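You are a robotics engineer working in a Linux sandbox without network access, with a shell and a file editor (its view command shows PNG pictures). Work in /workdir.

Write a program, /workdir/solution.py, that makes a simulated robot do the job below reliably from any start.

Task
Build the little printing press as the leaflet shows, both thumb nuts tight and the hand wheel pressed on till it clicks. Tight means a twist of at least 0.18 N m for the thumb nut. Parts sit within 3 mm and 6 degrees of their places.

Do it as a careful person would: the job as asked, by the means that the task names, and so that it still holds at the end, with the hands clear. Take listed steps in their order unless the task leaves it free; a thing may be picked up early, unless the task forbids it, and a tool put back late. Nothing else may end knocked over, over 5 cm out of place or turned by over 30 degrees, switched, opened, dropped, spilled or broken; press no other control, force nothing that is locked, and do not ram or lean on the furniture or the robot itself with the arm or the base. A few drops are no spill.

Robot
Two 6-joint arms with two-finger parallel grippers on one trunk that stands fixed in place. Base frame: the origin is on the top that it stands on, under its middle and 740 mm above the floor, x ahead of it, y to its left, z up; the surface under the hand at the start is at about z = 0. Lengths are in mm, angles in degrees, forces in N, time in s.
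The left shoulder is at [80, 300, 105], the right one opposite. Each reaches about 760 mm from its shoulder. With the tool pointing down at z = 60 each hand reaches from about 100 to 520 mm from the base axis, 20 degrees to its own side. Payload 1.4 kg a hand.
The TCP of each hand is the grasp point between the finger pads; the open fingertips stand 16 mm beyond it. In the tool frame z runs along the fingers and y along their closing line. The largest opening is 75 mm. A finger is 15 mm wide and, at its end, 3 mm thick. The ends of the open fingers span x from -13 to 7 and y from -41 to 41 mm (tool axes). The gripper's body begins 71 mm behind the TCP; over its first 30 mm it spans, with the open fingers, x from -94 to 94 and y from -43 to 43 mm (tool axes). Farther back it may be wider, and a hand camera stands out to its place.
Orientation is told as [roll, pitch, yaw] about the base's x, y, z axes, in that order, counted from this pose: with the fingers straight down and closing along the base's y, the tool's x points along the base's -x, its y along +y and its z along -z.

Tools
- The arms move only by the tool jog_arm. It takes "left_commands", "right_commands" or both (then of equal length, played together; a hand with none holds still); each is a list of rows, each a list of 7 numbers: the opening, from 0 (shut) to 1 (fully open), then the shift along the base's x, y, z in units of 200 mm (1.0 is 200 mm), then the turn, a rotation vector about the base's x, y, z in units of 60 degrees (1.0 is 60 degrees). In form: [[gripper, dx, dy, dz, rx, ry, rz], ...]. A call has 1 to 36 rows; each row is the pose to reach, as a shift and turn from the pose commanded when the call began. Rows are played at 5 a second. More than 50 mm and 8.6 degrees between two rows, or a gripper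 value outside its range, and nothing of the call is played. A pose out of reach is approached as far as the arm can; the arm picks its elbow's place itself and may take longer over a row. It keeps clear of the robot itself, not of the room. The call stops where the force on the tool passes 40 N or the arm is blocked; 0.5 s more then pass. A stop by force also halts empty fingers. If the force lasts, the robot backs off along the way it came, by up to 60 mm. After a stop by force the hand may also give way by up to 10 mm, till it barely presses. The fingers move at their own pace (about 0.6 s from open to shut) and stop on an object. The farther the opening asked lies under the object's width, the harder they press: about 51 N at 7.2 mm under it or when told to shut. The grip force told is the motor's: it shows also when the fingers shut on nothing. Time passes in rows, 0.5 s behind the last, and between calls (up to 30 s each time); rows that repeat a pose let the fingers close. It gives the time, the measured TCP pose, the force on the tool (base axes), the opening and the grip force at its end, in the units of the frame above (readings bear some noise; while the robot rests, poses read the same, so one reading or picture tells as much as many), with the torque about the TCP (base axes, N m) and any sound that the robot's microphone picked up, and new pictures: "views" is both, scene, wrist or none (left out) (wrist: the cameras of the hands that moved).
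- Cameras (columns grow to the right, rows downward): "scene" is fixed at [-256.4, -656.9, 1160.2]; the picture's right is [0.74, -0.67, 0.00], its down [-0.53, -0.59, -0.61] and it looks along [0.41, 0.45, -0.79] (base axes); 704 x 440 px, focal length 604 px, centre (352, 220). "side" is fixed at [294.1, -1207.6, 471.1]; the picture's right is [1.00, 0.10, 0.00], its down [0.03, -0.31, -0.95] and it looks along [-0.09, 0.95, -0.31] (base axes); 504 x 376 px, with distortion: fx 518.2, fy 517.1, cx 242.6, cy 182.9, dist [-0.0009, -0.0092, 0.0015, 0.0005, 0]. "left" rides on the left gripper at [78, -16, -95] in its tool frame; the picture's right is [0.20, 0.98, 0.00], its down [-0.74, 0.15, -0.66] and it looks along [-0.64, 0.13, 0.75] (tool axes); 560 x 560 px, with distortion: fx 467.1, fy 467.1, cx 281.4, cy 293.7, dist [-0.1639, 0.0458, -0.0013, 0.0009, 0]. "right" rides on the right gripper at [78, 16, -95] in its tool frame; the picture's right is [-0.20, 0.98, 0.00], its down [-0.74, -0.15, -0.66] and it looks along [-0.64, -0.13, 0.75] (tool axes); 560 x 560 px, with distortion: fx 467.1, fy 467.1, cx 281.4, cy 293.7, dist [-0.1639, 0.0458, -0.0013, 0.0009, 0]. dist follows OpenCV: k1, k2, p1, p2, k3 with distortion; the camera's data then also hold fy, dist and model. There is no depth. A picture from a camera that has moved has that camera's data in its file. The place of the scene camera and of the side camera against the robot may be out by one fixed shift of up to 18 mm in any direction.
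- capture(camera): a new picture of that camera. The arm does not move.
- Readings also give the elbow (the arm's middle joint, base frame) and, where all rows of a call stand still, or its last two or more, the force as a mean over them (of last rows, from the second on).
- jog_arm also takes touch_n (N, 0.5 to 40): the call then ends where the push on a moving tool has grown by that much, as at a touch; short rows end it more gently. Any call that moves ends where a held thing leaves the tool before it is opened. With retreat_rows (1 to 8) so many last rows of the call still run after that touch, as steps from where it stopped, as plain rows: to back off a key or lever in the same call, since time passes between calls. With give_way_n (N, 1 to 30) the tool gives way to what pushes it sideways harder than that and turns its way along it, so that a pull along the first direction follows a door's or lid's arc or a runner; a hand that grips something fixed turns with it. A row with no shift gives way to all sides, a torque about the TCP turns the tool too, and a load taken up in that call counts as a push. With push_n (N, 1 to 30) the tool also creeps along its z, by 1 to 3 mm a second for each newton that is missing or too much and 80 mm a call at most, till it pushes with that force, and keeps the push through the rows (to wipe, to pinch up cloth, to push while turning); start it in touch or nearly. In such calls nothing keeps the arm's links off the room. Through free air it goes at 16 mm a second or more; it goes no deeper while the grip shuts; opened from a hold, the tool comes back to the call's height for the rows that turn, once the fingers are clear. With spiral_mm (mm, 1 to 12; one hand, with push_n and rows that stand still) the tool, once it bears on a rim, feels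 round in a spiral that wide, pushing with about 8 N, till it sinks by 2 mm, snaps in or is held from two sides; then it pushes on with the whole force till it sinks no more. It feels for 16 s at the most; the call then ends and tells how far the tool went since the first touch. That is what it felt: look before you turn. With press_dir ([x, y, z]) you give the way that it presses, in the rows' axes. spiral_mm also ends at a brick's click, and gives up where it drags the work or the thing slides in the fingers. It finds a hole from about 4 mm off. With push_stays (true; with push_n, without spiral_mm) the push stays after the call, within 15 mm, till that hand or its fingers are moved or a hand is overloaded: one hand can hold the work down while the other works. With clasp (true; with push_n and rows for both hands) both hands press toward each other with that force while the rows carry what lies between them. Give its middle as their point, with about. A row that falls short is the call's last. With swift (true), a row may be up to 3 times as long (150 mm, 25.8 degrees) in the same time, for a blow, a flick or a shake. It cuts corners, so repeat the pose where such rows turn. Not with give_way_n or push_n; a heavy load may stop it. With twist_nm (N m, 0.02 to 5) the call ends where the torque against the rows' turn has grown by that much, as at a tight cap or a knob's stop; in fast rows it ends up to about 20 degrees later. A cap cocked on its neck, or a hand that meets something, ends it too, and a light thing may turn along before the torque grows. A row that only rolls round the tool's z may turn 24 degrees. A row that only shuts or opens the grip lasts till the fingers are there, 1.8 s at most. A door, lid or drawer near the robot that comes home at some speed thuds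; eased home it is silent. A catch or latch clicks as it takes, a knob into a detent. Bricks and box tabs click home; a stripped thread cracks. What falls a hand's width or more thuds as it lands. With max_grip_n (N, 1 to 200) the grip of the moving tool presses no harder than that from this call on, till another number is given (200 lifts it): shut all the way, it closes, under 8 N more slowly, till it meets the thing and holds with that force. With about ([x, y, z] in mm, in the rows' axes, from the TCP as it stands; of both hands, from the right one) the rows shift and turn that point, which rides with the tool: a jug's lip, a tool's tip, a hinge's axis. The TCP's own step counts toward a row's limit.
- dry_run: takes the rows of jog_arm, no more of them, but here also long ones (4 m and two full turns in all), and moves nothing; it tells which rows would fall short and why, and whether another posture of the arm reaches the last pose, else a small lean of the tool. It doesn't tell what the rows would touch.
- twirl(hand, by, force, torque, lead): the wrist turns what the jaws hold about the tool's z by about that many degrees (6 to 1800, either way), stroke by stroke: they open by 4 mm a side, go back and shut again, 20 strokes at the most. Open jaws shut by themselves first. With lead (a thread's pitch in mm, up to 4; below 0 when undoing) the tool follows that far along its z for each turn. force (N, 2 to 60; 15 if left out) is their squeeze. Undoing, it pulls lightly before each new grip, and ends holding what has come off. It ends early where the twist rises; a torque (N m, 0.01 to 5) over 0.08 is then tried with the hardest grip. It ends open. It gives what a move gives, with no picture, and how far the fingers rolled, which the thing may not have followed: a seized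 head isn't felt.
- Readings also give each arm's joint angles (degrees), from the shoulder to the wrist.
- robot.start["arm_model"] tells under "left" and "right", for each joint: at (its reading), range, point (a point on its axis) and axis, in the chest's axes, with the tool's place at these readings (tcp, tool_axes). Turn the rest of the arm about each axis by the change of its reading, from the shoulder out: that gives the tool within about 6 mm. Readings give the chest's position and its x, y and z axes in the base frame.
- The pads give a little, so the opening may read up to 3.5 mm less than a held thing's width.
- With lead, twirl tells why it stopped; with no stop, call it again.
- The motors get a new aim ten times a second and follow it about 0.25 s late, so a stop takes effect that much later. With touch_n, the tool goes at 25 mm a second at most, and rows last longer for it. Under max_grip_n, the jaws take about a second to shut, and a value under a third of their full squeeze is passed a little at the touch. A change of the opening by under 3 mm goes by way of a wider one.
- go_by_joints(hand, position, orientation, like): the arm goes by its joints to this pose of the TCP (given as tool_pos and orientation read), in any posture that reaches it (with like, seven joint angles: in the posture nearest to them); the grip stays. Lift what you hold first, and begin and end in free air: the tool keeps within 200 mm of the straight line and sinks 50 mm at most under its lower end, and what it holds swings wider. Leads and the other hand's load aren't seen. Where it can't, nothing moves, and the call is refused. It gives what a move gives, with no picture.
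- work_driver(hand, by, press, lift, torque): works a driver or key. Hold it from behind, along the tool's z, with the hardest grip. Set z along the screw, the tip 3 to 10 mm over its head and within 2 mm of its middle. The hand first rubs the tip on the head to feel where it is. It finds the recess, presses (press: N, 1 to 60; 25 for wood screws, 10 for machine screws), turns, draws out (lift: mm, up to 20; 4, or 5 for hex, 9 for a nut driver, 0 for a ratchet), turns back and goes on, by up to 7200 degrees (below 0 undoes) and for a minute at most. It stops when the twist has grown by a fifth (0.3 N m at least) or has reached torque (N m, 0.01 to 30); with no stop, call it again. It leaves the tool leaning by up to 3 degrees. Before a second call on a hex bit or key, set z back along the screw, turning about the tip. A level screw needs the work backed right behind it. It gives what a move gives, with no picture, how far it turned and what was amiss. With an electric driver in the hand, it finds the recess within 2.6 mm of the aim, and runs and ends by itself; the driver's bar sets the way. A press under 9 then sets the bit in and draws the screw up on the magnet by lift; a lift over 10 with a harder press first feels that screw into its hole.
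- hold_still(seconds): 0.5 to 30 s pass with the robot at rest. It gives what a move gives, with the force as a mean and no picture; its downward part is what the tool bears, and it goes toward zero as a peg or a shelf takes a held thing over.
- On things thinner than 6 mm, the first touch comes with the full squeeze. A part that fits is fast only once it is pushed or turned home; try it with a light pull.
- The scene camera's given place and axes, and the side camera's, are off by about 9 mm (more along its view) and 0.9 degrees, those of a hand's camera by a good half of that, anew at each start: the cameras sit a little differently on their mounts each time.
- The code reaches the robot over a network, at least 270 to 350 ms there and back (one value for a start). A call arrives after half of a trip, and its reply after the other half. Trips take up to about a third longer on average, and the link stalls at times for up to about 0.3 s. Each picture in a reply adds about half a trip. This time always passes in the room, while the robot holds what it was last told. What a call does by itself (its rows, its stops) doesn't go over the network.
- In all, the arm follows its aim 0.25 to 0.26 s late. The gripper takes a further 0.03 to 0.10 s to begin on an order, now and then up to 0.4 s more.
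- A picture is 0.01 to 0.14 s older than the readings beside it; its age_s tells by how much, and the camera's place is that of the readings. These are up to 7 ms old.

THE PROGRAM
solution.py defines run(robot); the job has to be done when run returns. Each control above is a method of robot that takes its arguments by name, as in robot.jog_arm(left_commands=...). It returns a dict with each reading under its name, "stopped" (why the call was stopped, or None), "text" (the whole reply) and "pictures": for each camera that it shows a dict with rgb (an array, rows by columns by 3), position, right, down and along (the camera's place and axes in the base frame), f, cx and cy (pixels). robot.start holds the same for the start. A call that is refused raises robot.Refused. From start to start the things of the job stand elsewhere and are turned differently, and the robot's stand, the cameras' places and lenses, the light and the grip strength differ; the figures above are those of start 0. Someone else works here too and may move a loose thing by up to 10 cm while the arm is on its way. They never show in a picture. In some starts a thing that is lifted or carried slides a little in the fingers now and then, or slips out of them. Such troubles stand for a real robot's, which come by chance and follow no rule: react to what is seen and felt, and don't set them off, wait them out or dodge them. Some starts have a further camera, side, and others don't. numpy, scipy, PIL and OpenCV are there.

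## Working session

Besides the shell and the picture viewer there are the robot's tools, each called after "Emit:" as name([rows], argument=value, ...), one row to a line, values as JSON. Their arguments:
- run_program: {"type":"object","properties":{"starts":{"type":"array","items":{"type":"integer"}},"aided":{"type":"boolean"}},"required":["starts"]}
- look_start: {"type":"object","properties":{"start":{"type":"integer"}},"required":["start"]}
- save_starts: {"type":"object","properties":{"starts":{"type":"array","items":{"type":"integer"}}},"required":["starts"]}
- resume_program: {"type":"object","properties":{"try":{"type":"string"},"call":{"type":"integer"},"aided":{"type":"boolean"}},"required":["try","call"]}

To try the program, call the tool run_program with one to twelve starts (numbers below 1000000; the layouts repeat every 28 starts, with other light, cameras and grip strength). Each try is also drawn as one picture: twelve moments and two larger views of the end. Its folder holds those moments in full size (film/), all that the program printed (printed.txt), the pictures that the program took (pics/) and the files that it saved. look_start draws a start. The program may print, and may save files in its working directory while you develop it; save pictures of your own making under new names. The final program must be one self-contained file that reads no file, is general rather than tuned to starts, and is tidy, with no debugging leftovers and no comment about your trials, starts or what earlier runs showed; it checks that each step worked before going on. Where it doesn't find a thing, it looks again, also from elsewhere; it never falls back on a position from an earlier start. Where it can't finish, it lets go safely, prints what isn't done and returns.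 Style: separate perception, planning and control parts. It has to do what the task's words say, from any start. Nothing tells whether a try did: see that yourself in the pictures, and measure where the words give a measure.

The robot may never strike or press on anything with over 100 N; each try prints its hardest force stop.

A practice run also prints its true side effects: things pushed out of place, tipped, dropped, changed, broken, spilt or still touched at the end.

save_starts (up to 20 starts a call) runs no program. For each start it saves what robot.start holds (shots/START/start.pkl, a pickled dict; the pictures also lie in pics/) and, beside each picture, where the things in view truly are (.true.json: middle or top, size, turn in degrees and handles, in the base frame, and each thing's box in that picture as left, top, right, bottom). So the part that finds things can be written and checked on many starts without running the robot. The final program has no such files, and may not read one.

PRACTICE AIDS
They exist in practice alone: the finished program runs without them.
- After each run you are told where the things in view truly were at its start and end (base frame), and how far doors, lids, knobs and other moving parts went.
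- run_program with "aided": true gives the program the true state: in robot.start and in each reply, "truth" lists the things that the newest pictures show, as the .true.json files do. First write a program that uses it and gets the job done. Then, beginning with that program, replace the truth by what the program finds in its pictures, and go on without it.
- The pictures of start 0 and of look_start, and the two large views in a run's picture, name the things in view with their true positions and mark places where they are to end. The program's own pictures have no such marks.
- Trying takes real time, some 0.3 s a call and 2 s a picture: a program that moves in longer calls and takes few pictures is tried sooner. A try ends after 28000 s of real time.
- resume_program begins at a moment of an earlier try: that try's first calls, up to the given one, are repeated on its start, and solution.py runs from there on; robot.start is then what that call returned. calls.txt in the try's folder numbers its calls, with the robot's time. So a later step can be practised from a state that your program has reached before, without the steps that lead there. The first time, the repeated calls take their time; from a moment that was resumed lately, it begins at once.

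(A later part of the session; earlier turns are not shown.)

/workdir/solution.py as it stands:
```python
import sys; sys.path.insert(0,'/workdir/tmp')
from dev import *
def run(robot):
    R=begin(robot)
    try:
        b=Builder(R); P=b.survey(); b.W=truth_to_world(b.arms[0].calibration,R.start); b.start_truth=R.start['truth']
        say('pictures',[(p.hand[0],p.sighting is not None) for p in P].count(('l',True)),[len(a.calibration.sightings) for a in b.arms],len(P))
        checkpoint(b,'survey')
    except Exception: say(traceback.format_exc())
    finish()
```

Emit:
run_program(starts=[56,57,58,59,60,61,62,63,64,65,66,67], aided=true)

```text
start 56: the program ran to its end; ended at 158 s after 67 calls; force stops 0; side effects: none; picture: runs/025_start56/film.png
truly, at the start (base frame, mm): press frame middle [300.0, 75.0, 73.0], turned -180.0 degrees; brass lower bearing middle [114.0, -2.0, 15.0], turned -21.0 degrees; white upper bearing middle [359.0, -168.0, 26.0], turned 154.0 degrees; brass lower bearing middle [302.0, 461.0, 18.0], turned 3.0 degrees; white upper bearing middle [234.0, -293.0, 26.0], turned -142.0 degrees; steel roller middle [210.0, 219.0, 22.0], turned 179.0 degrees; black rubber roller middle [205.0, -191.0, 22.0], turned 179.0 degrees; press bed middle [346.0, 365.0, 25.0], turned 92.0 degrees; red felt pad middle [359.0, 272.0, 16.0], turned -91.0 degrees; teal top bridge middle [381.0, -318.0, 18.0], turned -91.0 degrees; thumb nut middle [115.0, -92.0, 10.0], turned 51.0 degrees; thumb nut middle [322.0, -405.0, 14.0], turned 103.0 degrees; red hand wheel middle [256.0, -363.0, 33.0], turned -1.0 degrees; grey work board middle [396.0, 17.0, 7.0], turned -91.0 degrees; leaflet middle [554.0, 14.0, 139.0],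 turned -91.0 degrees; yellow t-shirt middle [351.0, -689.0, 33.0]
truly, at the end (base frame, mm): press frame middle [300.0, 75.0, 73.0], turned -180.0 degrees; brass lower bearing middle [114.0, -2.0, 15.0], turned -21.0 degrees; white upper bearing middle [359.0, -168.0, 26.0], turned 154.0 degrees; brass lower bearing middle [302.0, 461.0, 18.0], turned 3.0 degrees; white upper bearing middle [234.0, -293.0, 26.0], turned -142.0 degrees; steel roller middle [210.0, 219.0, 22.0], turned 179.0 degrees; black rubber roller middle [205.0, -191.0, 22.0], turned 179.0 degrees; press bed middle [346.0, 365.0, 25.0], turned 92.0 degrees; red felt pad middle [359.0, 272.0, 16.0], turned -91.0 degrees; teal top bridge middle [381.0, -318.0, 18.0], turned -91.0 degrees; thumb nut middle [115.0, -92.0, 10.0], turned 51.0 degrees; thumb nut middle [322.0, -405.0, 14.0], turned 103.0 degrees; red hand wheel middle [256.0, -363.0, 33.0], turned -1.0 degrees; yellow t-shirt middle [351.0, -689.0, 33.0]; leaflet middle [554.0, 14.0, 139.0], turned -91.0 degrees; grey work board middle [396.0, 17.0, 7.0], turned -91.0 degrees

start 57: the program ran to its end; ended at 153 s after 64 calls; force stops 0; side effects: none; picture: runs/025_start57/film.png
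truly, at the start (base frame, mm): press frame middle [211.0, 137.0, 73.0], turned 179.0 degrees; brass lower bearing middle [334.0, 54.0, 18.0], turned 138.0 degrees; white upper bearing middle [224.0, -132.0, 26.0], turned -158.0 degrees; brass lower bearing middle [483.0, 34.0, 18.0], turned -68.0 degrees; white upper bearing middle [550.0, -228.0, 26.0], turned 146.0 degrees; steel roller middle [266.0, 316.0, 22.0], turned -179.0 degrees; black rubber roller middle [277.0, -94.0, 22.0], turned -179.0 degrees; press bed middle [355.0, 529.0, 23.0], turned -143.0 degrees; red felt pad middle [413.0, 374.0, 16.0], turned -89.0 degrees; teal top bridge middle [458.0, -215.0, 18.0], turned -89.0 degrees; thumb nut middle [401.0, 157.0, 14.0], turned -176.0 degrees; thumb nut middle [500.0, -13.0, 14.0], turned 94.0 degrees; red hand wheel middle [335.0, -264.0, 33.0], turned 1.0 degrees; grey work board middle [459.0, 121.0, 7.0], turned -89.0 degrees; yellow t-shirt middle [351.0, -539.0, 33.0]; leaflet middle [618.0, 125.0, 139.0], turned -89.0 degrees
truly, at the end (base frame, mm): press frame middle [211.0, 137.0, 73.0], turned 179.0 degrees; brass lower bearing middle [334.0, 54.0, 18.0], turned 138.0 degrees; white upper bearing middle [224.0, -132.0, 26.0], turned -158.0 degrees; brass lower bearing middle [483.0, 34.0, 18.0], turned -68.0 degrees; white upper bearing middle [550.0, -228.0, 26.0], turned 146.0 degrees; steel roller middle [266.0, 316.0, 22.0], turned -179.0 degrees; black rubber roller middle [277.0, -94.0, 22.0], turned -179.0 degrees; press bed middle [355.0, 529.0, 23.0], turned -143.0 degrees; red felt pad middle [413.0, 374.0, 16.0], turned -89.0 degrees; teal top bridge middle [458.0, -215.0, 18.0], turned -89.0 degrees; thumb nut middle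 [401.0, 157.0, 14.0], turned -176.0 degrees; thumb nut middle [500.0, -13.0, 14.0], turned 94.0 degrees; red hand wheel middle [335.0, -264.0, 33.0], turned 1.0 degrees; yellow t-shirt middle [351.0, -539.0, 33.0]; grey work board middle [459.0, 121.0, 7.0], turned -89.0 degrees

start 58: the program ran to its end; ended at 154 s after 67 calls; force stops 0; side effects: none; picture: runs/025_start58/film.png
truly, at the start (base frame, mm): press frame middle [366.0, 300.0, 73.0], turned -172.0 degrees; brass lower bearing middle [257.0, 440.0, 18.0], turned 21.0 degrees; white upper bearing middle [142.0, 105.0, 26.0], turned -12.0 degrees; brass lower bearing middle [162.0, 237.0, 18.0], turned -170.0 degrees; white upper bearing middle [383.0, 105.0, 26.0], turned -141.0 degrees; steel roller middle [209.0, 459.0, 22.0], turned 180.0 degrees; black rubber roller middle [207.0, 49.0, 22.0], turned 180.0 degrees; press bed middle [430.0, 610.0, 22.0], turned -128.0 degrees; red felt pad middle [358.0, 513.0, 16.0], turned -90.0 degrees; teal top bridge middle [384.0, -77.0, 18.0], turned -90.0 degrees; thumb nut middle [182.0, 191.0, 14.0], turned -138.0 degrees; thumb nut middle [208.0, -165.0, 14.0], turned -155.0 degrees; red hand wheel middle [260.0, -123.0, 33.0], turned 0.0 degrees; yellow t-shirt middle [301.0, -489.0, 33.0]; grey work board middle [396.0, 258.0, 7.0], turned -90.0 degrees
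truly, at the end (base frame, mm): press frame middle [366.0, 300.0, 73.0], turned -172.0 degrees; brass lower bearing middle [257.0, 440.0, 18.0], turned 21.0 degrees; white upper bearing middle [142.0, 105.0, 26.0], turned -12.0 degrees; brass lower bearing middle [162.0, 237.0, 18.0], turned -170.0 degrees; white upper bearing middle [383.0, 105.0, 26.0], turned -141.0 degrees; steel roller middle [209.0, 459.0, 22.0], turned 180.0 degrees; black rubber roller middle [207.0, 49.0, 22.0], turned 180.0 degrees; press bed middle [430.0, 610.0, 22.0], turned -128.0 degrees; red felt pad middle [358.0, 513.0, 16.0], turned -90.0 degrees; teal top bridge middle [384.0, -77.0, 18.0], turned -90.0 degrees; thumb nut middle [182.0, 191.0, 14.0], turned -138.0 degrees; thumb nut middle [208.0, -165.0, 14.0], turned -155.0 degrees; red hand wheel middle [260.0, -123.0, 33.0], turned 0.0 degrees; yellow t-shirt middle [301.0, -489.0, 33.0]; grey work board middle [396.0, 258.0, 7.0], turned -90.0 degrees; leaflet middle [555.0, 257.0, 139.0], turned -90.0 degrees

start 59: the program ran to its end; ended at 158 s after 66 calls; force stops 0; side effects: none; picture: runs/025_start59/film.png
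truly, at the start (base frame, mm): press frame middle [300.0, 125.0, 73.0], turned 142.0 degrees; brass lower bearing middle [145.0, 283.0, 16.0], turned 102.0 degrees; white upper bearing middle [174.0, 71.0, 26.0], turned 89.0 degrees; brass lower bearing middle [448.0, 120.0, 18.0], turned 101.0 degrees; white upper bearing middle [322.0, -244.0, 26.0], turned -102.0 degrees; steel roller middle [231.0, 293.0, 22.0], turned -177.0 degrees; black rubber roller middle [253.0, -116.0, 22.0], turned -177.0 degrees; press bed middle [370.0, 495.0, 24.0], turned 140.0 degrees; red felt pad middle [377.0, 356.0, 16.0], turned -87.0 degrees; teal top bridge middle [437.0, -232.0, 18.0], turned -87.0 degrees; thumb nut middle [397.0, -105.0, 14.0], turned -10.0 degrees; thumb nut middle [218.0, -225.0, 14.0], turned -134.0 degrees; red hand wheel middle [316.0, -284.0, 33.0], turned 3.0 degrees; grey work board middle [430.0, 104.0, 7.0], turned -87.0 degrees; leaflet middle [588.0, 112.0, 139.0], turned -87.0 degrees; yellow t-shirt middle [351.0, -689.0, 33.0]
truly, at the end (base frame, mm): press frame middle [300.0, 125.0, 73.0], turned 142.0 degrees; brass lower bearing middle [145.0, 283.0, 16.0], turned 102.0 degrees; white upper bearing middle [174.0, 71.0, 26.0], turned 89.0 degrees; brass lower bearing middle [448.0, 120.0, 18.0], turned 101.0 degrees; white upper bearing middle [322.0, -244.0, 26.0], turned -102.0 degrees; steel roller middle [231.0, 293.0, 22.0], turned -177.0 degrees; black rubber roller middle [253.0, -116.0, 22.0], turned -177.0 degrees; press bed middle [370.0, 495.0, 24.0], turned 140.0 degrees; red felt pad middle [377.0, 356.0, 16.0], turned -87.0 degrees; teal top bridge middle [437.0, -232.0, 18.0], turned -87.0 degrees; thumb nut middle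 [397.0, -105.0, 14.0], turned -10.0 degrees; thumb nut middle [218.0, -225.0, 14.0], turned -134.0 degrees; red hand wheel middle [316.0, -284.0, 33.0], turned 3.0 degrees; grey work board middle [430.0, 104.0, 7.0], turned -87.0 degrees; leaflet middle [588.0, 112.0, 139.0], turned -87.0 degrees

start 60: the program ran to its end; ended at 147 s after 62 calls; force stops 0; side effects: none; picture: runs/025_start60/film.png
truly, at the start (base frame, mm): press frame middle [414.0, 222.0, 73.0], turned 64.0 degrees; brass lower bearing middle [391.0, 29.0, 18.0], turned -103.0 degrees; white upper bearing middle [465.0, 38.0, 26.0], turned -109.0 degrees; brass lower bearing middle [156.0, 134.0, 12.0], turned 18.0 degrees; white upper bearing middle [310.0, 67.0, 26.0], turned -117.0 degrees; steel roller middle [288.0, 331.0, 22.0], turned 180.0 degrees; black rubber roller middle [286.0, -79.0, 22.0], turned 180.0 degrees; press bed middle [377.0, 519.0, 25.0], turned -79.0 degrees; red felt pad middle [437.0, 386.0, 16.0], turned -90.0 degrees; teal top bridge middle [464.0, -204.0, 18.0], turned -90.0 degrees; thumb nut middle [413.0, -298.0, 14.0], turned 115.0 degrees; thumb nut middle [249.0, 110.0, 14.0], turned -161.0 degrees; red hand wheel middle [340.0, -250.0, 33.0], turned 0.0 degrees; grey work board middle [476.0, 131.0, 7.0], turned -90.0 degrees; leaflet middle [634.0, 130.0, 139.0], turned -90.0 degrees; yellow t-shirt middle [351.0, -589.0, 33.0]
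truly, at the end (base frame, mm): press frame middle [414.0, 222.0, 73.0], turned 64.0 degrees; brass lower bearing middle [391.0, 29.0, 18.0], turned -103.0 degrees; white upper bearing middle [465.0, 38.0, 26.0], turned -109.0 degrees; brass lower bearing middle [156.0, 134.0, 12.0], turned 18.0 degrees; white upper bearing middle [310.0, 67.0, 26.0], turned -117.0 degrees; steel roller middle [288.0, 331.0, 22.0], turned 180.0 degrees; black rubber roller middle [286.0, -79.0, 22.0], turned 180.0 degrees; press bed middle [377.0, 519.0, 25.0], turned -79.0 degrees; red felt pad middle [437.0, 386.0, 16.0], turned -90.0 degrees; teal top bridge middle [464.0, -204.0, 18.0], turned -90.0 degrees; thumb nut middle [413.0, -298.0, 14.0], turned 115.0 degrees; thumb nut middle [249.0, 110.0, 14.0], turned -161.0 degrees; red hand wheel middle [340.0, -250.0, 33.0], turned 0.0 degrees; grey work board middle [476.0, 131.0, 7.0], turned -90.0 degrees; leaflet middle [634.0, 130.0, 139.0], turned -90.0 degrees

start 61: the program ran to its end; ended at 162 s after 67 calls; force stops 0; side effects: none; picture: runs/025_start61/film.png
truly, at the start (base frame, mm): press frame middle [404.0, 198.0, 73.0], turned 97.0 degrees; brass lower bearing middle [271.0, 86.0, 18.0], turned -30.0 degrees; white upper bearing middle [128.0, -7.0, 14.0], turned 100.0 degrees; brass lower bearing middle [144.0, 217.0, 14.0], turned 111.0 degrees; white upper bearing middle [192.0, 140.0, 26.0], turned 6.0 degrees; steel roller middle [240.0, 387.0, 22.0], turned -179.0 degrees; black rubber roller middle [245.0, -23.0, 22.0], turned -179.0 degrees; press bed middle [377.0, 572.0, 23.0], turned -130.0 degrees; red felt pad middle [388.0, 443.0, 16.0], turned -89.0 degrees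; teal top bridge middle [424.0, -146.0, 18.0], turned -89.0 degrees; thumb nut middle [200.0, 211.0, 14.0], turned -31.0 degrees; thumb nut middle [394.0, 301.0, 14.0], turned -12.0 degrees; red hand wheel middle [301.0, -194.0, 33.0], turned 1.0 degrees; grey work board middle [431.0, 189.0, 7.0], turned -89.0 degrees; leaflet middle [589.0, 191.0, 139.0], turned -89.0 degrees; yellow t-shirt middle [351.0, -589.0, 33.0]
truly, at the end (base frame, mm): press frame middle [404.0, 198.0, 73.0], turned 97.0 degrees; brass lower bearing middle [271.0, 86.0, 18.0], turned -30.0 degrees; white upper bearing middle [128.0, -7.0, 14.0], turned 100.0 degrees; brass lower bearing middle [144.0, 217.0, 14.0], turned 111.0 degrees; steel roller middle [240.0, 387.0, 22.0], turned -179.0 degrees; black rubber roller middle [245.0, -23.0, 22.0], turned -179.0 degrees; press bed middle [377.0, 572.0, 23.0], turned -130.0 degrees; red felt pad middle [388.0, 443.0, 16.0], turned -89.0 degrees; teal top bridge middle [424.0, -146.0, 18.0], turned -89.0 degrees; thumb nut middle [394.0, 301.0, 14.0], turned -12.0 degrees; red hand wheel middle [301.0, -194.0, 33.0], turned 1.0 degrees; yellow t-shirt middle [351.0, -589.0, 33.0]; grey work board middle [431.0, 189.0, 7.0], turned -89.0 degrees; leaflet middle [589.0, 191.0, 139.0], turned -89.0 degrees

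start 62: the program ran to its end; ended at 161 s after 65 calls; force stops 0; side effects: none; picture: runs/025_start62/film.png
truly, at the start (base frame, mm): press frame middle [165.0, 122.0, 73.0], turned 110.0 degrees; brass lower bearing middle [192.0, 466.0, 18.0], turned 1.0 degrees; white upper bearing middle [276.0, -311.0, 26.0], turned 94.0 degrees; brass lower bearing middle [225.0, 242.0, 18.0], turned 109.0 degrees; white upper bearing middle [399.0, -68.0, 26.0], turned 154.0 degrees; steel roller middle [203.0, 332.0, 22.0], turned -180.0 degrees; black rubber roller middle [205.0, -78.0, 22.0], turned -180.0 degrees; press bed middle [368.0, 565.0, 22.0], turned 155.0 degrees; red felt pad middle [351.0, 388.0, 16.0], turned -90.0 degrees; teal top bridge middle [384.0, -202.0, 18.0], turned -90.0 degrees; thumb nut middle [263.0, -73.0, 14.0], turned -9.0 degrees; thumb nut middle [396.0, 237.0, 14.0], turned -87.0 degrees; red hand wheel middle [260.0, -249.0, 33.0], turned 0.0 degrees; grey work board middle [392.0, 133.0, 7.0], turned -90.0 degrees; leaflet middle [551.0, 134.0, 139.0], turned -90.0 degrees; yellow t-shirt middle [301.0, -639.0, 33.0]
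truly, at the end (base frame, mm): press frame middle [165.0, 122.0, 73.0], turned 110.0 degrees; brass lower bearing middle [192.0, 466.0, 18.0], turned 1.0 degrees; white upper bearing middle [276.0, -311.0, 26.0], turned 94.0 degrees; brass lower bearing middle [225.0, 242.0, 18.0], turned 109.0 degrees; white upper bearing middle [399.0, -68.0, 26.0], turned 154.0 degrees; steel roller middle [203.0, 332.0, 22.0], turned -180.0 degrees; black rubber roller middle [205.0, -78.0, 22.0], turned -180.0 degrees; press bed middle [368.0, 565.0, 22.0], turned 155.0 degrees; red felt pad middle [351.0, 388.0, 16.0], turned -90.0 degrees; teal top bridge middle [384.0, -202.0, 18.0], turned -90.0 degrees; thumb nut middle [263.0, -73.0, 14.0], turned -9.0 degrees; thumb nut middle [396.0, 237.0, 14.0], turned -87.0 degrees; red hand wheel middle [260.0, -249.0, 33.0], turned 0.0 degrees; grey work board middle [392.0, 133.0, 7.0], turned -90.0 degrees; leaflet middle [551.0, 134.0, 139.0], turned -90.0 degrees

start 63: the program ran to its end; ended at 155 s after 65 calls; force stops 0; side effects: none; picture: runs/025_start63/film.png
truly, at the start (base frame, mm): press frame middle [320.0, 105.0, 73.0], turned 12.0 degrees; brass lower bearing middle [496.0, 245.0, 18.0], turned -23.0 degrees; white upper bearing middle [316.0, -242.0, 26.0], turned 11.0 degrees; brass lower bearing middle [406.0, 295.0, 18.0], turned 138.0 degrees; white upper bearing middle [137.0, 110.0, 20.0], turned -9.0 degrees; steel roller middle [285.0, 298.0, 22.0], turned -180.0 degrees; black rubber roller middle [285.0, -112.0, 22.0], turned 180.0 degrees; press bed middle [398.0, 519.0, 22.0], turned 66.0 degrees; red felt pad middle [433.0, 353.0, 16.0], turned -90.0 degrees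; teal top bridge middle [463.0, -237.0, 18.0], turned -90.0 degrees; thumb nut middle [454.0, -347.0, 14.0], turned 153.0 degrees; thumb nut middle [359.0, -201.0, 14.0], turned -52.0 degrees; red hand wheel middle [339.0, -283.0, 33.0], turned 0.0 degrees; grey work board middle [473.0, 98.0, 7.0], turned -90.0 degrees; leaflet middle [632.0, 98.0, 139.0], turned -90.0 degrees; yellow t-shirt middle [351.0, -639.0, 33.0]
truly, at the end (base frame, mm): press frame middle [320.0, 105.0, 73.0], turned 12.0 degrees; brass lower bearing middle [496.0, 245.0, 18.0], turned -23.0 degrees; white upper bearing middle [316.0, -242.0, 26.0], turned 11.0 degrees; brass lower bearing middle [406.0, 295.0, 18.0], turned 138.0 degrees; white upper bearing middle [137.0, 110.0, 20.0], turned -9.0 degrees; steel roller middle [285.0, 298.0, 22.0], turned -180.0 degrees; black rubber roller middle [285.0, -112.0, 22.0], turned 180.0 degrees; press bed middle [398.0, 519.0, 22.0], turned 66.0 degrees; red felt pad middle [433.0, 353.0, 16.0], turned -90.0 degrees; teal top bridge middle [463.0, -237.0, 18.0], turned -90.0 degrees; thumb nut middle [454.0, -347.0, 14.0], turned 153.0 degrees; thumb nut middle [359.0, -201.0, 14.0], turned -52.0 degrees; red hand wheel middle [339.0, -283.0, 33.0], turned 0.0 degrees; grey work board middle [473.0, 98.0, 7.0], turned -90.0 degrees; leaflet middle [632.0, 98.0, 139.0], turned -90.0 degrees

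start 64: the program ran to its end; ended at 164 s after 66 calls; force stops 0; side effects: none; picture: runs/025_start64/film.png
truly, at the start (base frame, mm): press frame middle [386.0, 177.0, 73.0], turned -56.0 degrees; brass lower bearing middle [245.0, 217.0, 18.0], turned -42.0 degrees; white upper bearing middle [217.0, -37.0, 26.0], turned 21.0 degrees; brass lower bearing middle [444.0, 0.0, 18.0], turned -51.0 degrees; white upper bearing middle [165.0, 228.0, 20.0], turned -81.0 degrees; steel roller middle [285.0, 348.0, 22.0], turned -180.0 degrees; black rubber roller middle [285.0, -62.0, 22.0], turned 180.0 degrees; press bed middle [319.0, 541.0, 24.0], turned 62.0 degrees; red felt pad middle [433.0, 403.0, 16.0], turned -90.0 degrees; teal top bridge middle [463.0, -187.0, 18.0], turned -90.0 degrees; thumb nut middle [205.0, 53.0, 14.0], turned -128.0 degrees; thumb nut middle [386.0, 23.0, 14.0], turned 142.0 degrees; red hand wheel middle [339.0, -233.0, 33.0], turned 0.0 degrees; grey work board middle [473.0, 148.0, 7.0], turned -90.0 degrees; leaflet middle [632.0, 148.0, 139.0], turned -90.0 degrees; yellow t-shirt middle [351.0, -589.0, 33.0]
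truly, at the end (base frame, mm): press frame middle [386.0, 177.0, 73.0], turned -56.0 degrees; brass lower bearing middle [245.0, 217.0, 18.0], turned -42.0 degrees; white upper bearing middle [217.0, -37.0, 26.0], turned 21.0 degrees; brass lower bearing middle [444.0, 0.0, 18.0], turned -51.0 degrees; white upper bearing middle [165.0, 228.0, 20.0], turned -81.0 degrees; steel roller middle [285.0, 348.0, 22.0], turned -180.0 degrees; black rubber roller middle [285.0, -62.0, 22.0], turned 180.0 degrees; press bed middle [319.0, 541.0, 24.0], turned 62.0 degrees; red felt pad middle [433.0, 403.0, 16.0], turned -90.0 degrees; teal top bridge middle [463.0, -187.0, 18.0], turned -90.0 degrees; thumb nut middle [205.0, 53.0, 14.0], turned -128.0 degrees; thumb nut middle [386.0, 23.0, 14.0], turned 142.0 degrees; red hand wheel middle [339.0, -233.0, 33.0], turned 0.0 degrees; yellow t-shirt middle [351.0, -589.0, 33.0]; grey work board middle [473.0, 148.0, 7.0], turned -90.0 degrees

start 65: the program ran to its end; ended at 164 s after 65 calls; force stops 0; side effects: none; picture: runs/025_start65/film.png
truly, at the start (base frame, mm): press frame middle [321.0, 254.0, 73.0], turned 19.0 degrees; brass lower bearing middle [233.0, 329.0, 18.0], turned 101.0 degrees; white upper bearing middle [163.0, 5.0, 26.0], turned -96.0 degrees; brass lower bearing middle [304.0, 372.0, 18.0], turned -35.0 degrees; white upper bearing middle [176.0, -260.0, 20.0], turned -99.0 degrees; black rubber roller middle [218.0, 78.0, 22.0], turned 2.0 degrees; press bed middle [190.0, 636.0, 21.0], turned 120.0 degrees; red felt pad middle [357.0, 547.0, 16.0], turned -88.0 degrees; teal top bridge middle [404.0, -42.0, 18.0], turned -88.0 degrees; thumb nut middle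 [488.0, -60.0, 14.0], turned -106.0 degrees; thumb nut middle [341.0, 6.0, 14.0], turned 121.0 degrees; red hand wheel middle [280.0, -92.0, 33.0], turned 2.0 degrees; grey work board middle [404.0, 293.0, 7.0], turned -88.0 degrees; leaflet middle [563.0, 297.0, 139.0], turned -88.0 degrees; yellow t-shirt middle [301.0, -489.0, 33.0]
truly, at the end (base frame, mm): press frame middle [321.0, 254.0, 73.0], turned 19.0 degrees; brass lower bearing middle [233.0, 329.0, 18.0], turned 101.0 degrees; white upper bearing middle [163.0, 5.0, 26.0], turned -96.0 degrees; brass lower bearing middle [304.0, 372.0, 18.0], turned -35.0 degrees; white upper bearing middle [176.0, -260.0, 20.0], turned -99.0 degrees; steel roller middle [206.0, 488.0, 22.0], turned 2.0 degrees; black rubber roller middle [218.0, 78.0, 22.0], turned 2.0 degrees; press bed middle [190.0, 636.0, 21.0], turned 120.0 degrees; red felt pad middle [357.0, 547.0, 16.0], turned -88.0 degrees; teal top bridge middle [404.0, -42.0, 18.0], turned -88.0 degrees; thumb nut middle [341.0, 6.0, 14.0], turned 121.0 degrees; red hand wheel middle [280.0, -92.0, 33.0], turned 2.0 degrees; grey work board middle [404.0, 293.0, 7.0], turned -88.0 degrees; leaflet middle [563.0, 297.0, 139.0], turned -88.0 degrees

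start 66: the program ran to its end; ended at 160 s after 67 calls; force stops 0; side effects: none; picture: runs/025_start66/film.png
truly, at the start (base frame, mm): press frame middle [307.0, 89.0, 73.0], turned 153.0 degrees; brass lower bearing middle [459.0, 9.0, 18.0], turned 56.0 degrees; white upper bearing middle [422.0, -131.0, 26.0], turned 6.0 degrees; brass lower bearing middle [446.0, 214.0, 18.0], turned 40.0 degrees; white upper bearing middle [223.0, -334.0, 26.0], turned -5.0 degrees; steel roller middle [237.0, 258.0, 22.0], turned -177.0 degrees; black rubber roller middle [256.0, -151.0, 22.0], turned -177.0 degrees; press bed middle [328.0, 495.0, 21.0], turned 43.0 degrees; red felt pad middle [382.0, 320.0, 16.0], turned -87.0 degrees; teal top bridge middle [440.0, -268.0, 18.0], turned -87.0 degrees; thumb nut middle [361.0, -54.0, 14.0], turned -117.0 degrees; thumb nut middle [537.0, -246.0, 14.0], turned 175.0 degrees; red hand wheel middle [318.0, -320.0, 33.0], turned 3.0 degrees; grey work board middle [434.0, 67.0, 7.0], turned -87.0 degrees; leaflet middle [593.0, 75.0, 139.0], turned -87.0 degrees; yellow t-shirt middle [351.0, -639.0, 33.0]
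truly, at the end (base frame, mm): press frame middle [307.0, 89.0, 73.0], turned 153.0 degrees; brass lower bearing middle [459.0, 9.0, 18.0], turned 56.0 degrees; white upper bearing middle [422.0, -131.0, 26.0], turned 6.0 degrees; brass lower bearing middle [446.0, 214.0, 18.0], turned 40.0 degrees; white upper bearing middle [223.0, -334.0, 26.0], turned -5.0 degrees; steel roller middle [237.0, 258.0, 22.0], turned -177.0 degrees; black rubber roller middle [256.0, -151.0, 22.0], turned -177.0 degrees; press bed middle [328.0, 495.0, 21.0], turned 43.0 degrees; red felt pad middle [382.0, 320.0, 16.0], turned -87.0 degrees; teal top bridge middle [440.0, -268.0, 18.0], turned -87.0 degrees; thumb nut middle [361.0, -54.0, 14.0], turned -117.0 degrees; thumb nut middle [537.0, -246.0, 14.0], turned 175.0 degrees; red hand wheel middle [318.0, -320.0, 33.0], turned 3.0 degrees; grey work board middle [434.0, 67.0, 7.0], turned -87.0 degrees; leaflet middle [593.0, 75.0, 139.0], turned -87.0 degrees

start 67: the program ran to its end; ended at 164 s after 67 calls; force stops 0; side effects: none; picture: runs/025_start67/film.png
truly, at the start (base frame, mm): press frame middle [294.0, 201.0, 73.0], turned 58.0 degrees; brass lower bearing middle [503.0, 350.0, 18.0], turned -113.0 degrees; white upper bearing middle [525.0, -75.0, 26.0], turned -112.0 degrees; brass lower bearing middle [368.0, 369.0, 18.0], turned -99.0 degrees; white upper bearing middle [318.0, -303.0, 23.0], turned 169.0 degrees; steel roller middle [291.0, 373.0, 22.0], turned 180.0 degrees; black rubber roller middle [291.0, -37.0, 22.0], turned 180.0 degrees; press bed middle [479.0, 498.0, 24.0], turned 88.0 degrees; red felt pad middle [439.0, 428.0, 16.0], turned -90.0 degrees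; teal top bridge middle [469.0, -162.0, 18.0], turned -90.0 degrees; thumb nut middle [137.0, -59.0, 8.0], turned 155.0 degrees; thumb nut middle [274.0, -193.0, 14.0], turned 77.0 degrees; red hand wheel middle [345.0, -208.0, 33.0], turned 0.0 degrees; grey work board middle [479.0, 173.0, 7.0], turned -90.0 degrees; leaflet middle [638.0, 173.0, 139.0], turned -90.0 degrees; yellow t-shirt middle [351.0, -589.0, 33.0]
truly, at the end (base frame, mm): press frame middle [294.0, 201.0, 73.0], turned 58.0 degrees; brass lower bearing middle [503.0, 350.0, 18.0], turned -113.0 degrees; white upper bearing middle [525.0, -75.0, 26.0], turned -112.0 degrees; brass lower bearing middle [368.0, 369.0, 18.0], turned -99.0 degrees; white upper bearing middle [318.0, -303.0, 23.0], turned 169.0 degrees; steel roller middle [291.0, 373.0, 22.0], turned 180.0 degrees; black rubber roller middle [291.0, -37.0, 22.0], turned 180.0 degrees; press bed middle [479.0, 498.0, 24.0], turned 88.0 degrees; red felt pad middle [439.0, 428.0, 16.0], turned -90.0 degrees; teal top bridge middle [469.0, -162.0, 18.0], turned -90.0 degrees; thumb nut middle [137.0, -59.0, 8.0], turned 155.0 degrees; thumb nut middle [274.0, -193.0, 14.0], turned 77.0 degrees; red hand wheel middle [345.0, -208.0, 33.0], turned 0.0 degrees; yellow t-shirt middle [351.0, -589.0, 33.0]; grey work board middle [479.0, 173.0, 7.0], turned -90.0 degrees
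```

```bash
cd /workdir; tail -n 3 runs/0{25..36}_*/dev.txt | cut -c1-200 | grep -v '^$'
```

```text
==> runs/025_start56/dev.txt <==
[67 16/215s] pictures 12 [12, 13] 30
[67 17/216s] CK survey call 67
==> runs/025_start57/dev.txt <==
[64 20/219s] pictures 11 [11, 10] 29
[64 20/220s] CK survey call 64
==> runs/025_start58/dev.txt <==
[67 18/196s] pictures 14 [13, 9] 30
[67 19/196s] CK survey call 67
==> runs/025_start59/dev.txt <==
[66 16/219s] pictures 13 [13, 12] 30
[66 17/220s] CK survey call 66
==> runs/025_start60/dev.txt <==
[62 14/183s] pictures 13 [13, 13] 28
[62 15/183s] CK survey call 62
==> runs/025_start61/dev.txt <==
[67 15/222s] pictures 13 [13, 13] 30
[67 16/223s] CK survey call 67
==> runs/025_start62/dev.txt <==
[65 16/217s] pictures 12 [12, 12] 29
[65 16/218s] CK survey call 65
==> runs/025_start63/dev.txt <==
[65 15/212s] pictures 13 [13, 11] 29
[65 15/212s] CK survey call 65
==> runs/025_start64/dev.txt <==
[66 16/227s] pictures 14 [13, 11] 30
[66 16/228s] CK survey call 66
==> runs/025_start65/dev.txt <==
[65 16/231s] pictures 14 [14, 9] 29
[65 17/232s] CK survey call 65
==> runs/025_start66/dev.txt <==
[67 16/205s] pictures 13 [13, 12] 30
[67 16/205s] CK survey call 67
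==> runs/025_start67/dev.txt <==
[67 16/208s] pictures 13 [13, 10] 30
[67 16/210s] CK survey call 67tail: cannot open 'runs/026_*/dev.txt' for reading: No such file or directory
tail: cannot open 'runs/027_*/dev.txt' for reading: No such file or directory
tail: cannot open 'runs/028_*/dev.txt' for reading: No such file or directory
tail: cannot open 'runs/029_*/dev.txt' for reading: No such file or directory
tail: cannot open 'runs/030_*/dev.txt' for reading: No such file or directory
tail: cannot open 'runs/031_*/dev.txt' for reading: No such file or directory
tail: cannot open 'runs/032_*/dev.txt' for reading: No such file or directory
tail: cannot open 'runs/033_*/dev.txt' for reading: No such file or directory
tail: cannot open 'runs/034_*/dev.txt' for reading: No such file or directory
tail: cannot open 'runs/035_*/dev.txt' for reading: No such file or directory
tail: cannot open 'runs/036_*/dev.txt' for reading: No such file or directory
```

```bash
cd /workdir && wc -l src/*.py tmp/*.py && cat build.py
```

```text
   110 src/p00_geometry.py
    83 src/p10_kinematics.py
   105 src/p15_shapes.py
   187 src/p16_parts.py
   187 src/p20_camera.py
   156 src/p30_calibration.py
   122 src/p40_fitting.py
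    45 src/p50_scene.py
   197 src/p60_clearance.py
    61 src/p62_survey.py
   292 src/p65_grasps.py
    29 src/p67_strokes.py
   163 src/p70_arm.py
   107 src/p80_eyes.py
   225 src/p85_hands.py
    38 src/p90_builder.py
    28 tmp/base.py
    44 tmp/c1.py
    12 tmp/c2.py
    10 tmp/c3.py
    19 tmp/d_fing.py
    20 tmp/d_frame.py
    12 tmp/d_frame2.py
    59 tmp/d_parts.py
    17 tmp/d_wheel.py
    92 tmp/dev.py
    52 tmp/dims.py
     2 tmp/edit.py
    87 tmp/ex.py
    19 tmp/ex2.py
    23 tmp/g1.py
    52 tmp/g2.py
    23 tmp/g3.py
    34 tmp/g4.py
    14 tmp/g5.py
     6 tmp/h1.py
     9 tmp/h2.py
    22 tmp/h3.py
    16 tmp/hand.py
    21 tmp/k1.py
    55 tmp/kin.py
    13 tmp/leaf.py
  2137 tmp/lib.py
    43 tmp/mock.py
     9 tmp/mock0.py
    15 tmp/rect.py
    13 tmp/s1.py
    21 tmp/s2.py
    13 tmp/s3.py
    17 tmp/show.py
    16 tmp/sol_build.py
    18 tmp/t1.py
    14 tmp/t2.py
    14 tmp/t3.py
    13 tmp/t4.py
    18 tmp/tab.py
    23 tmp/tru.py
     9 tmp/v1.py
     5 tmp/v2.py
    12 tmp/v3.py
    15 tmp/v4.py
    13 tmp/v5.py
     8 tmp/v6.py
    13 tmp/v7.py
     9 tmp/v8.py
    16 tmp/v9.py
    21 tmp/vz.py
  5373 total
import glob,sys
parts=[open(f).read().strip('\n') for f in sorted(glob.glob('/workdir/src/p*.py'))]
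txt='\n\n\n'.join(parts)+'\n'
open('/workdir/tmp/lib.py','w').write(txt)
if len(sys.argv)>1: open('/workdir/solution.py','w').write(txt)
```

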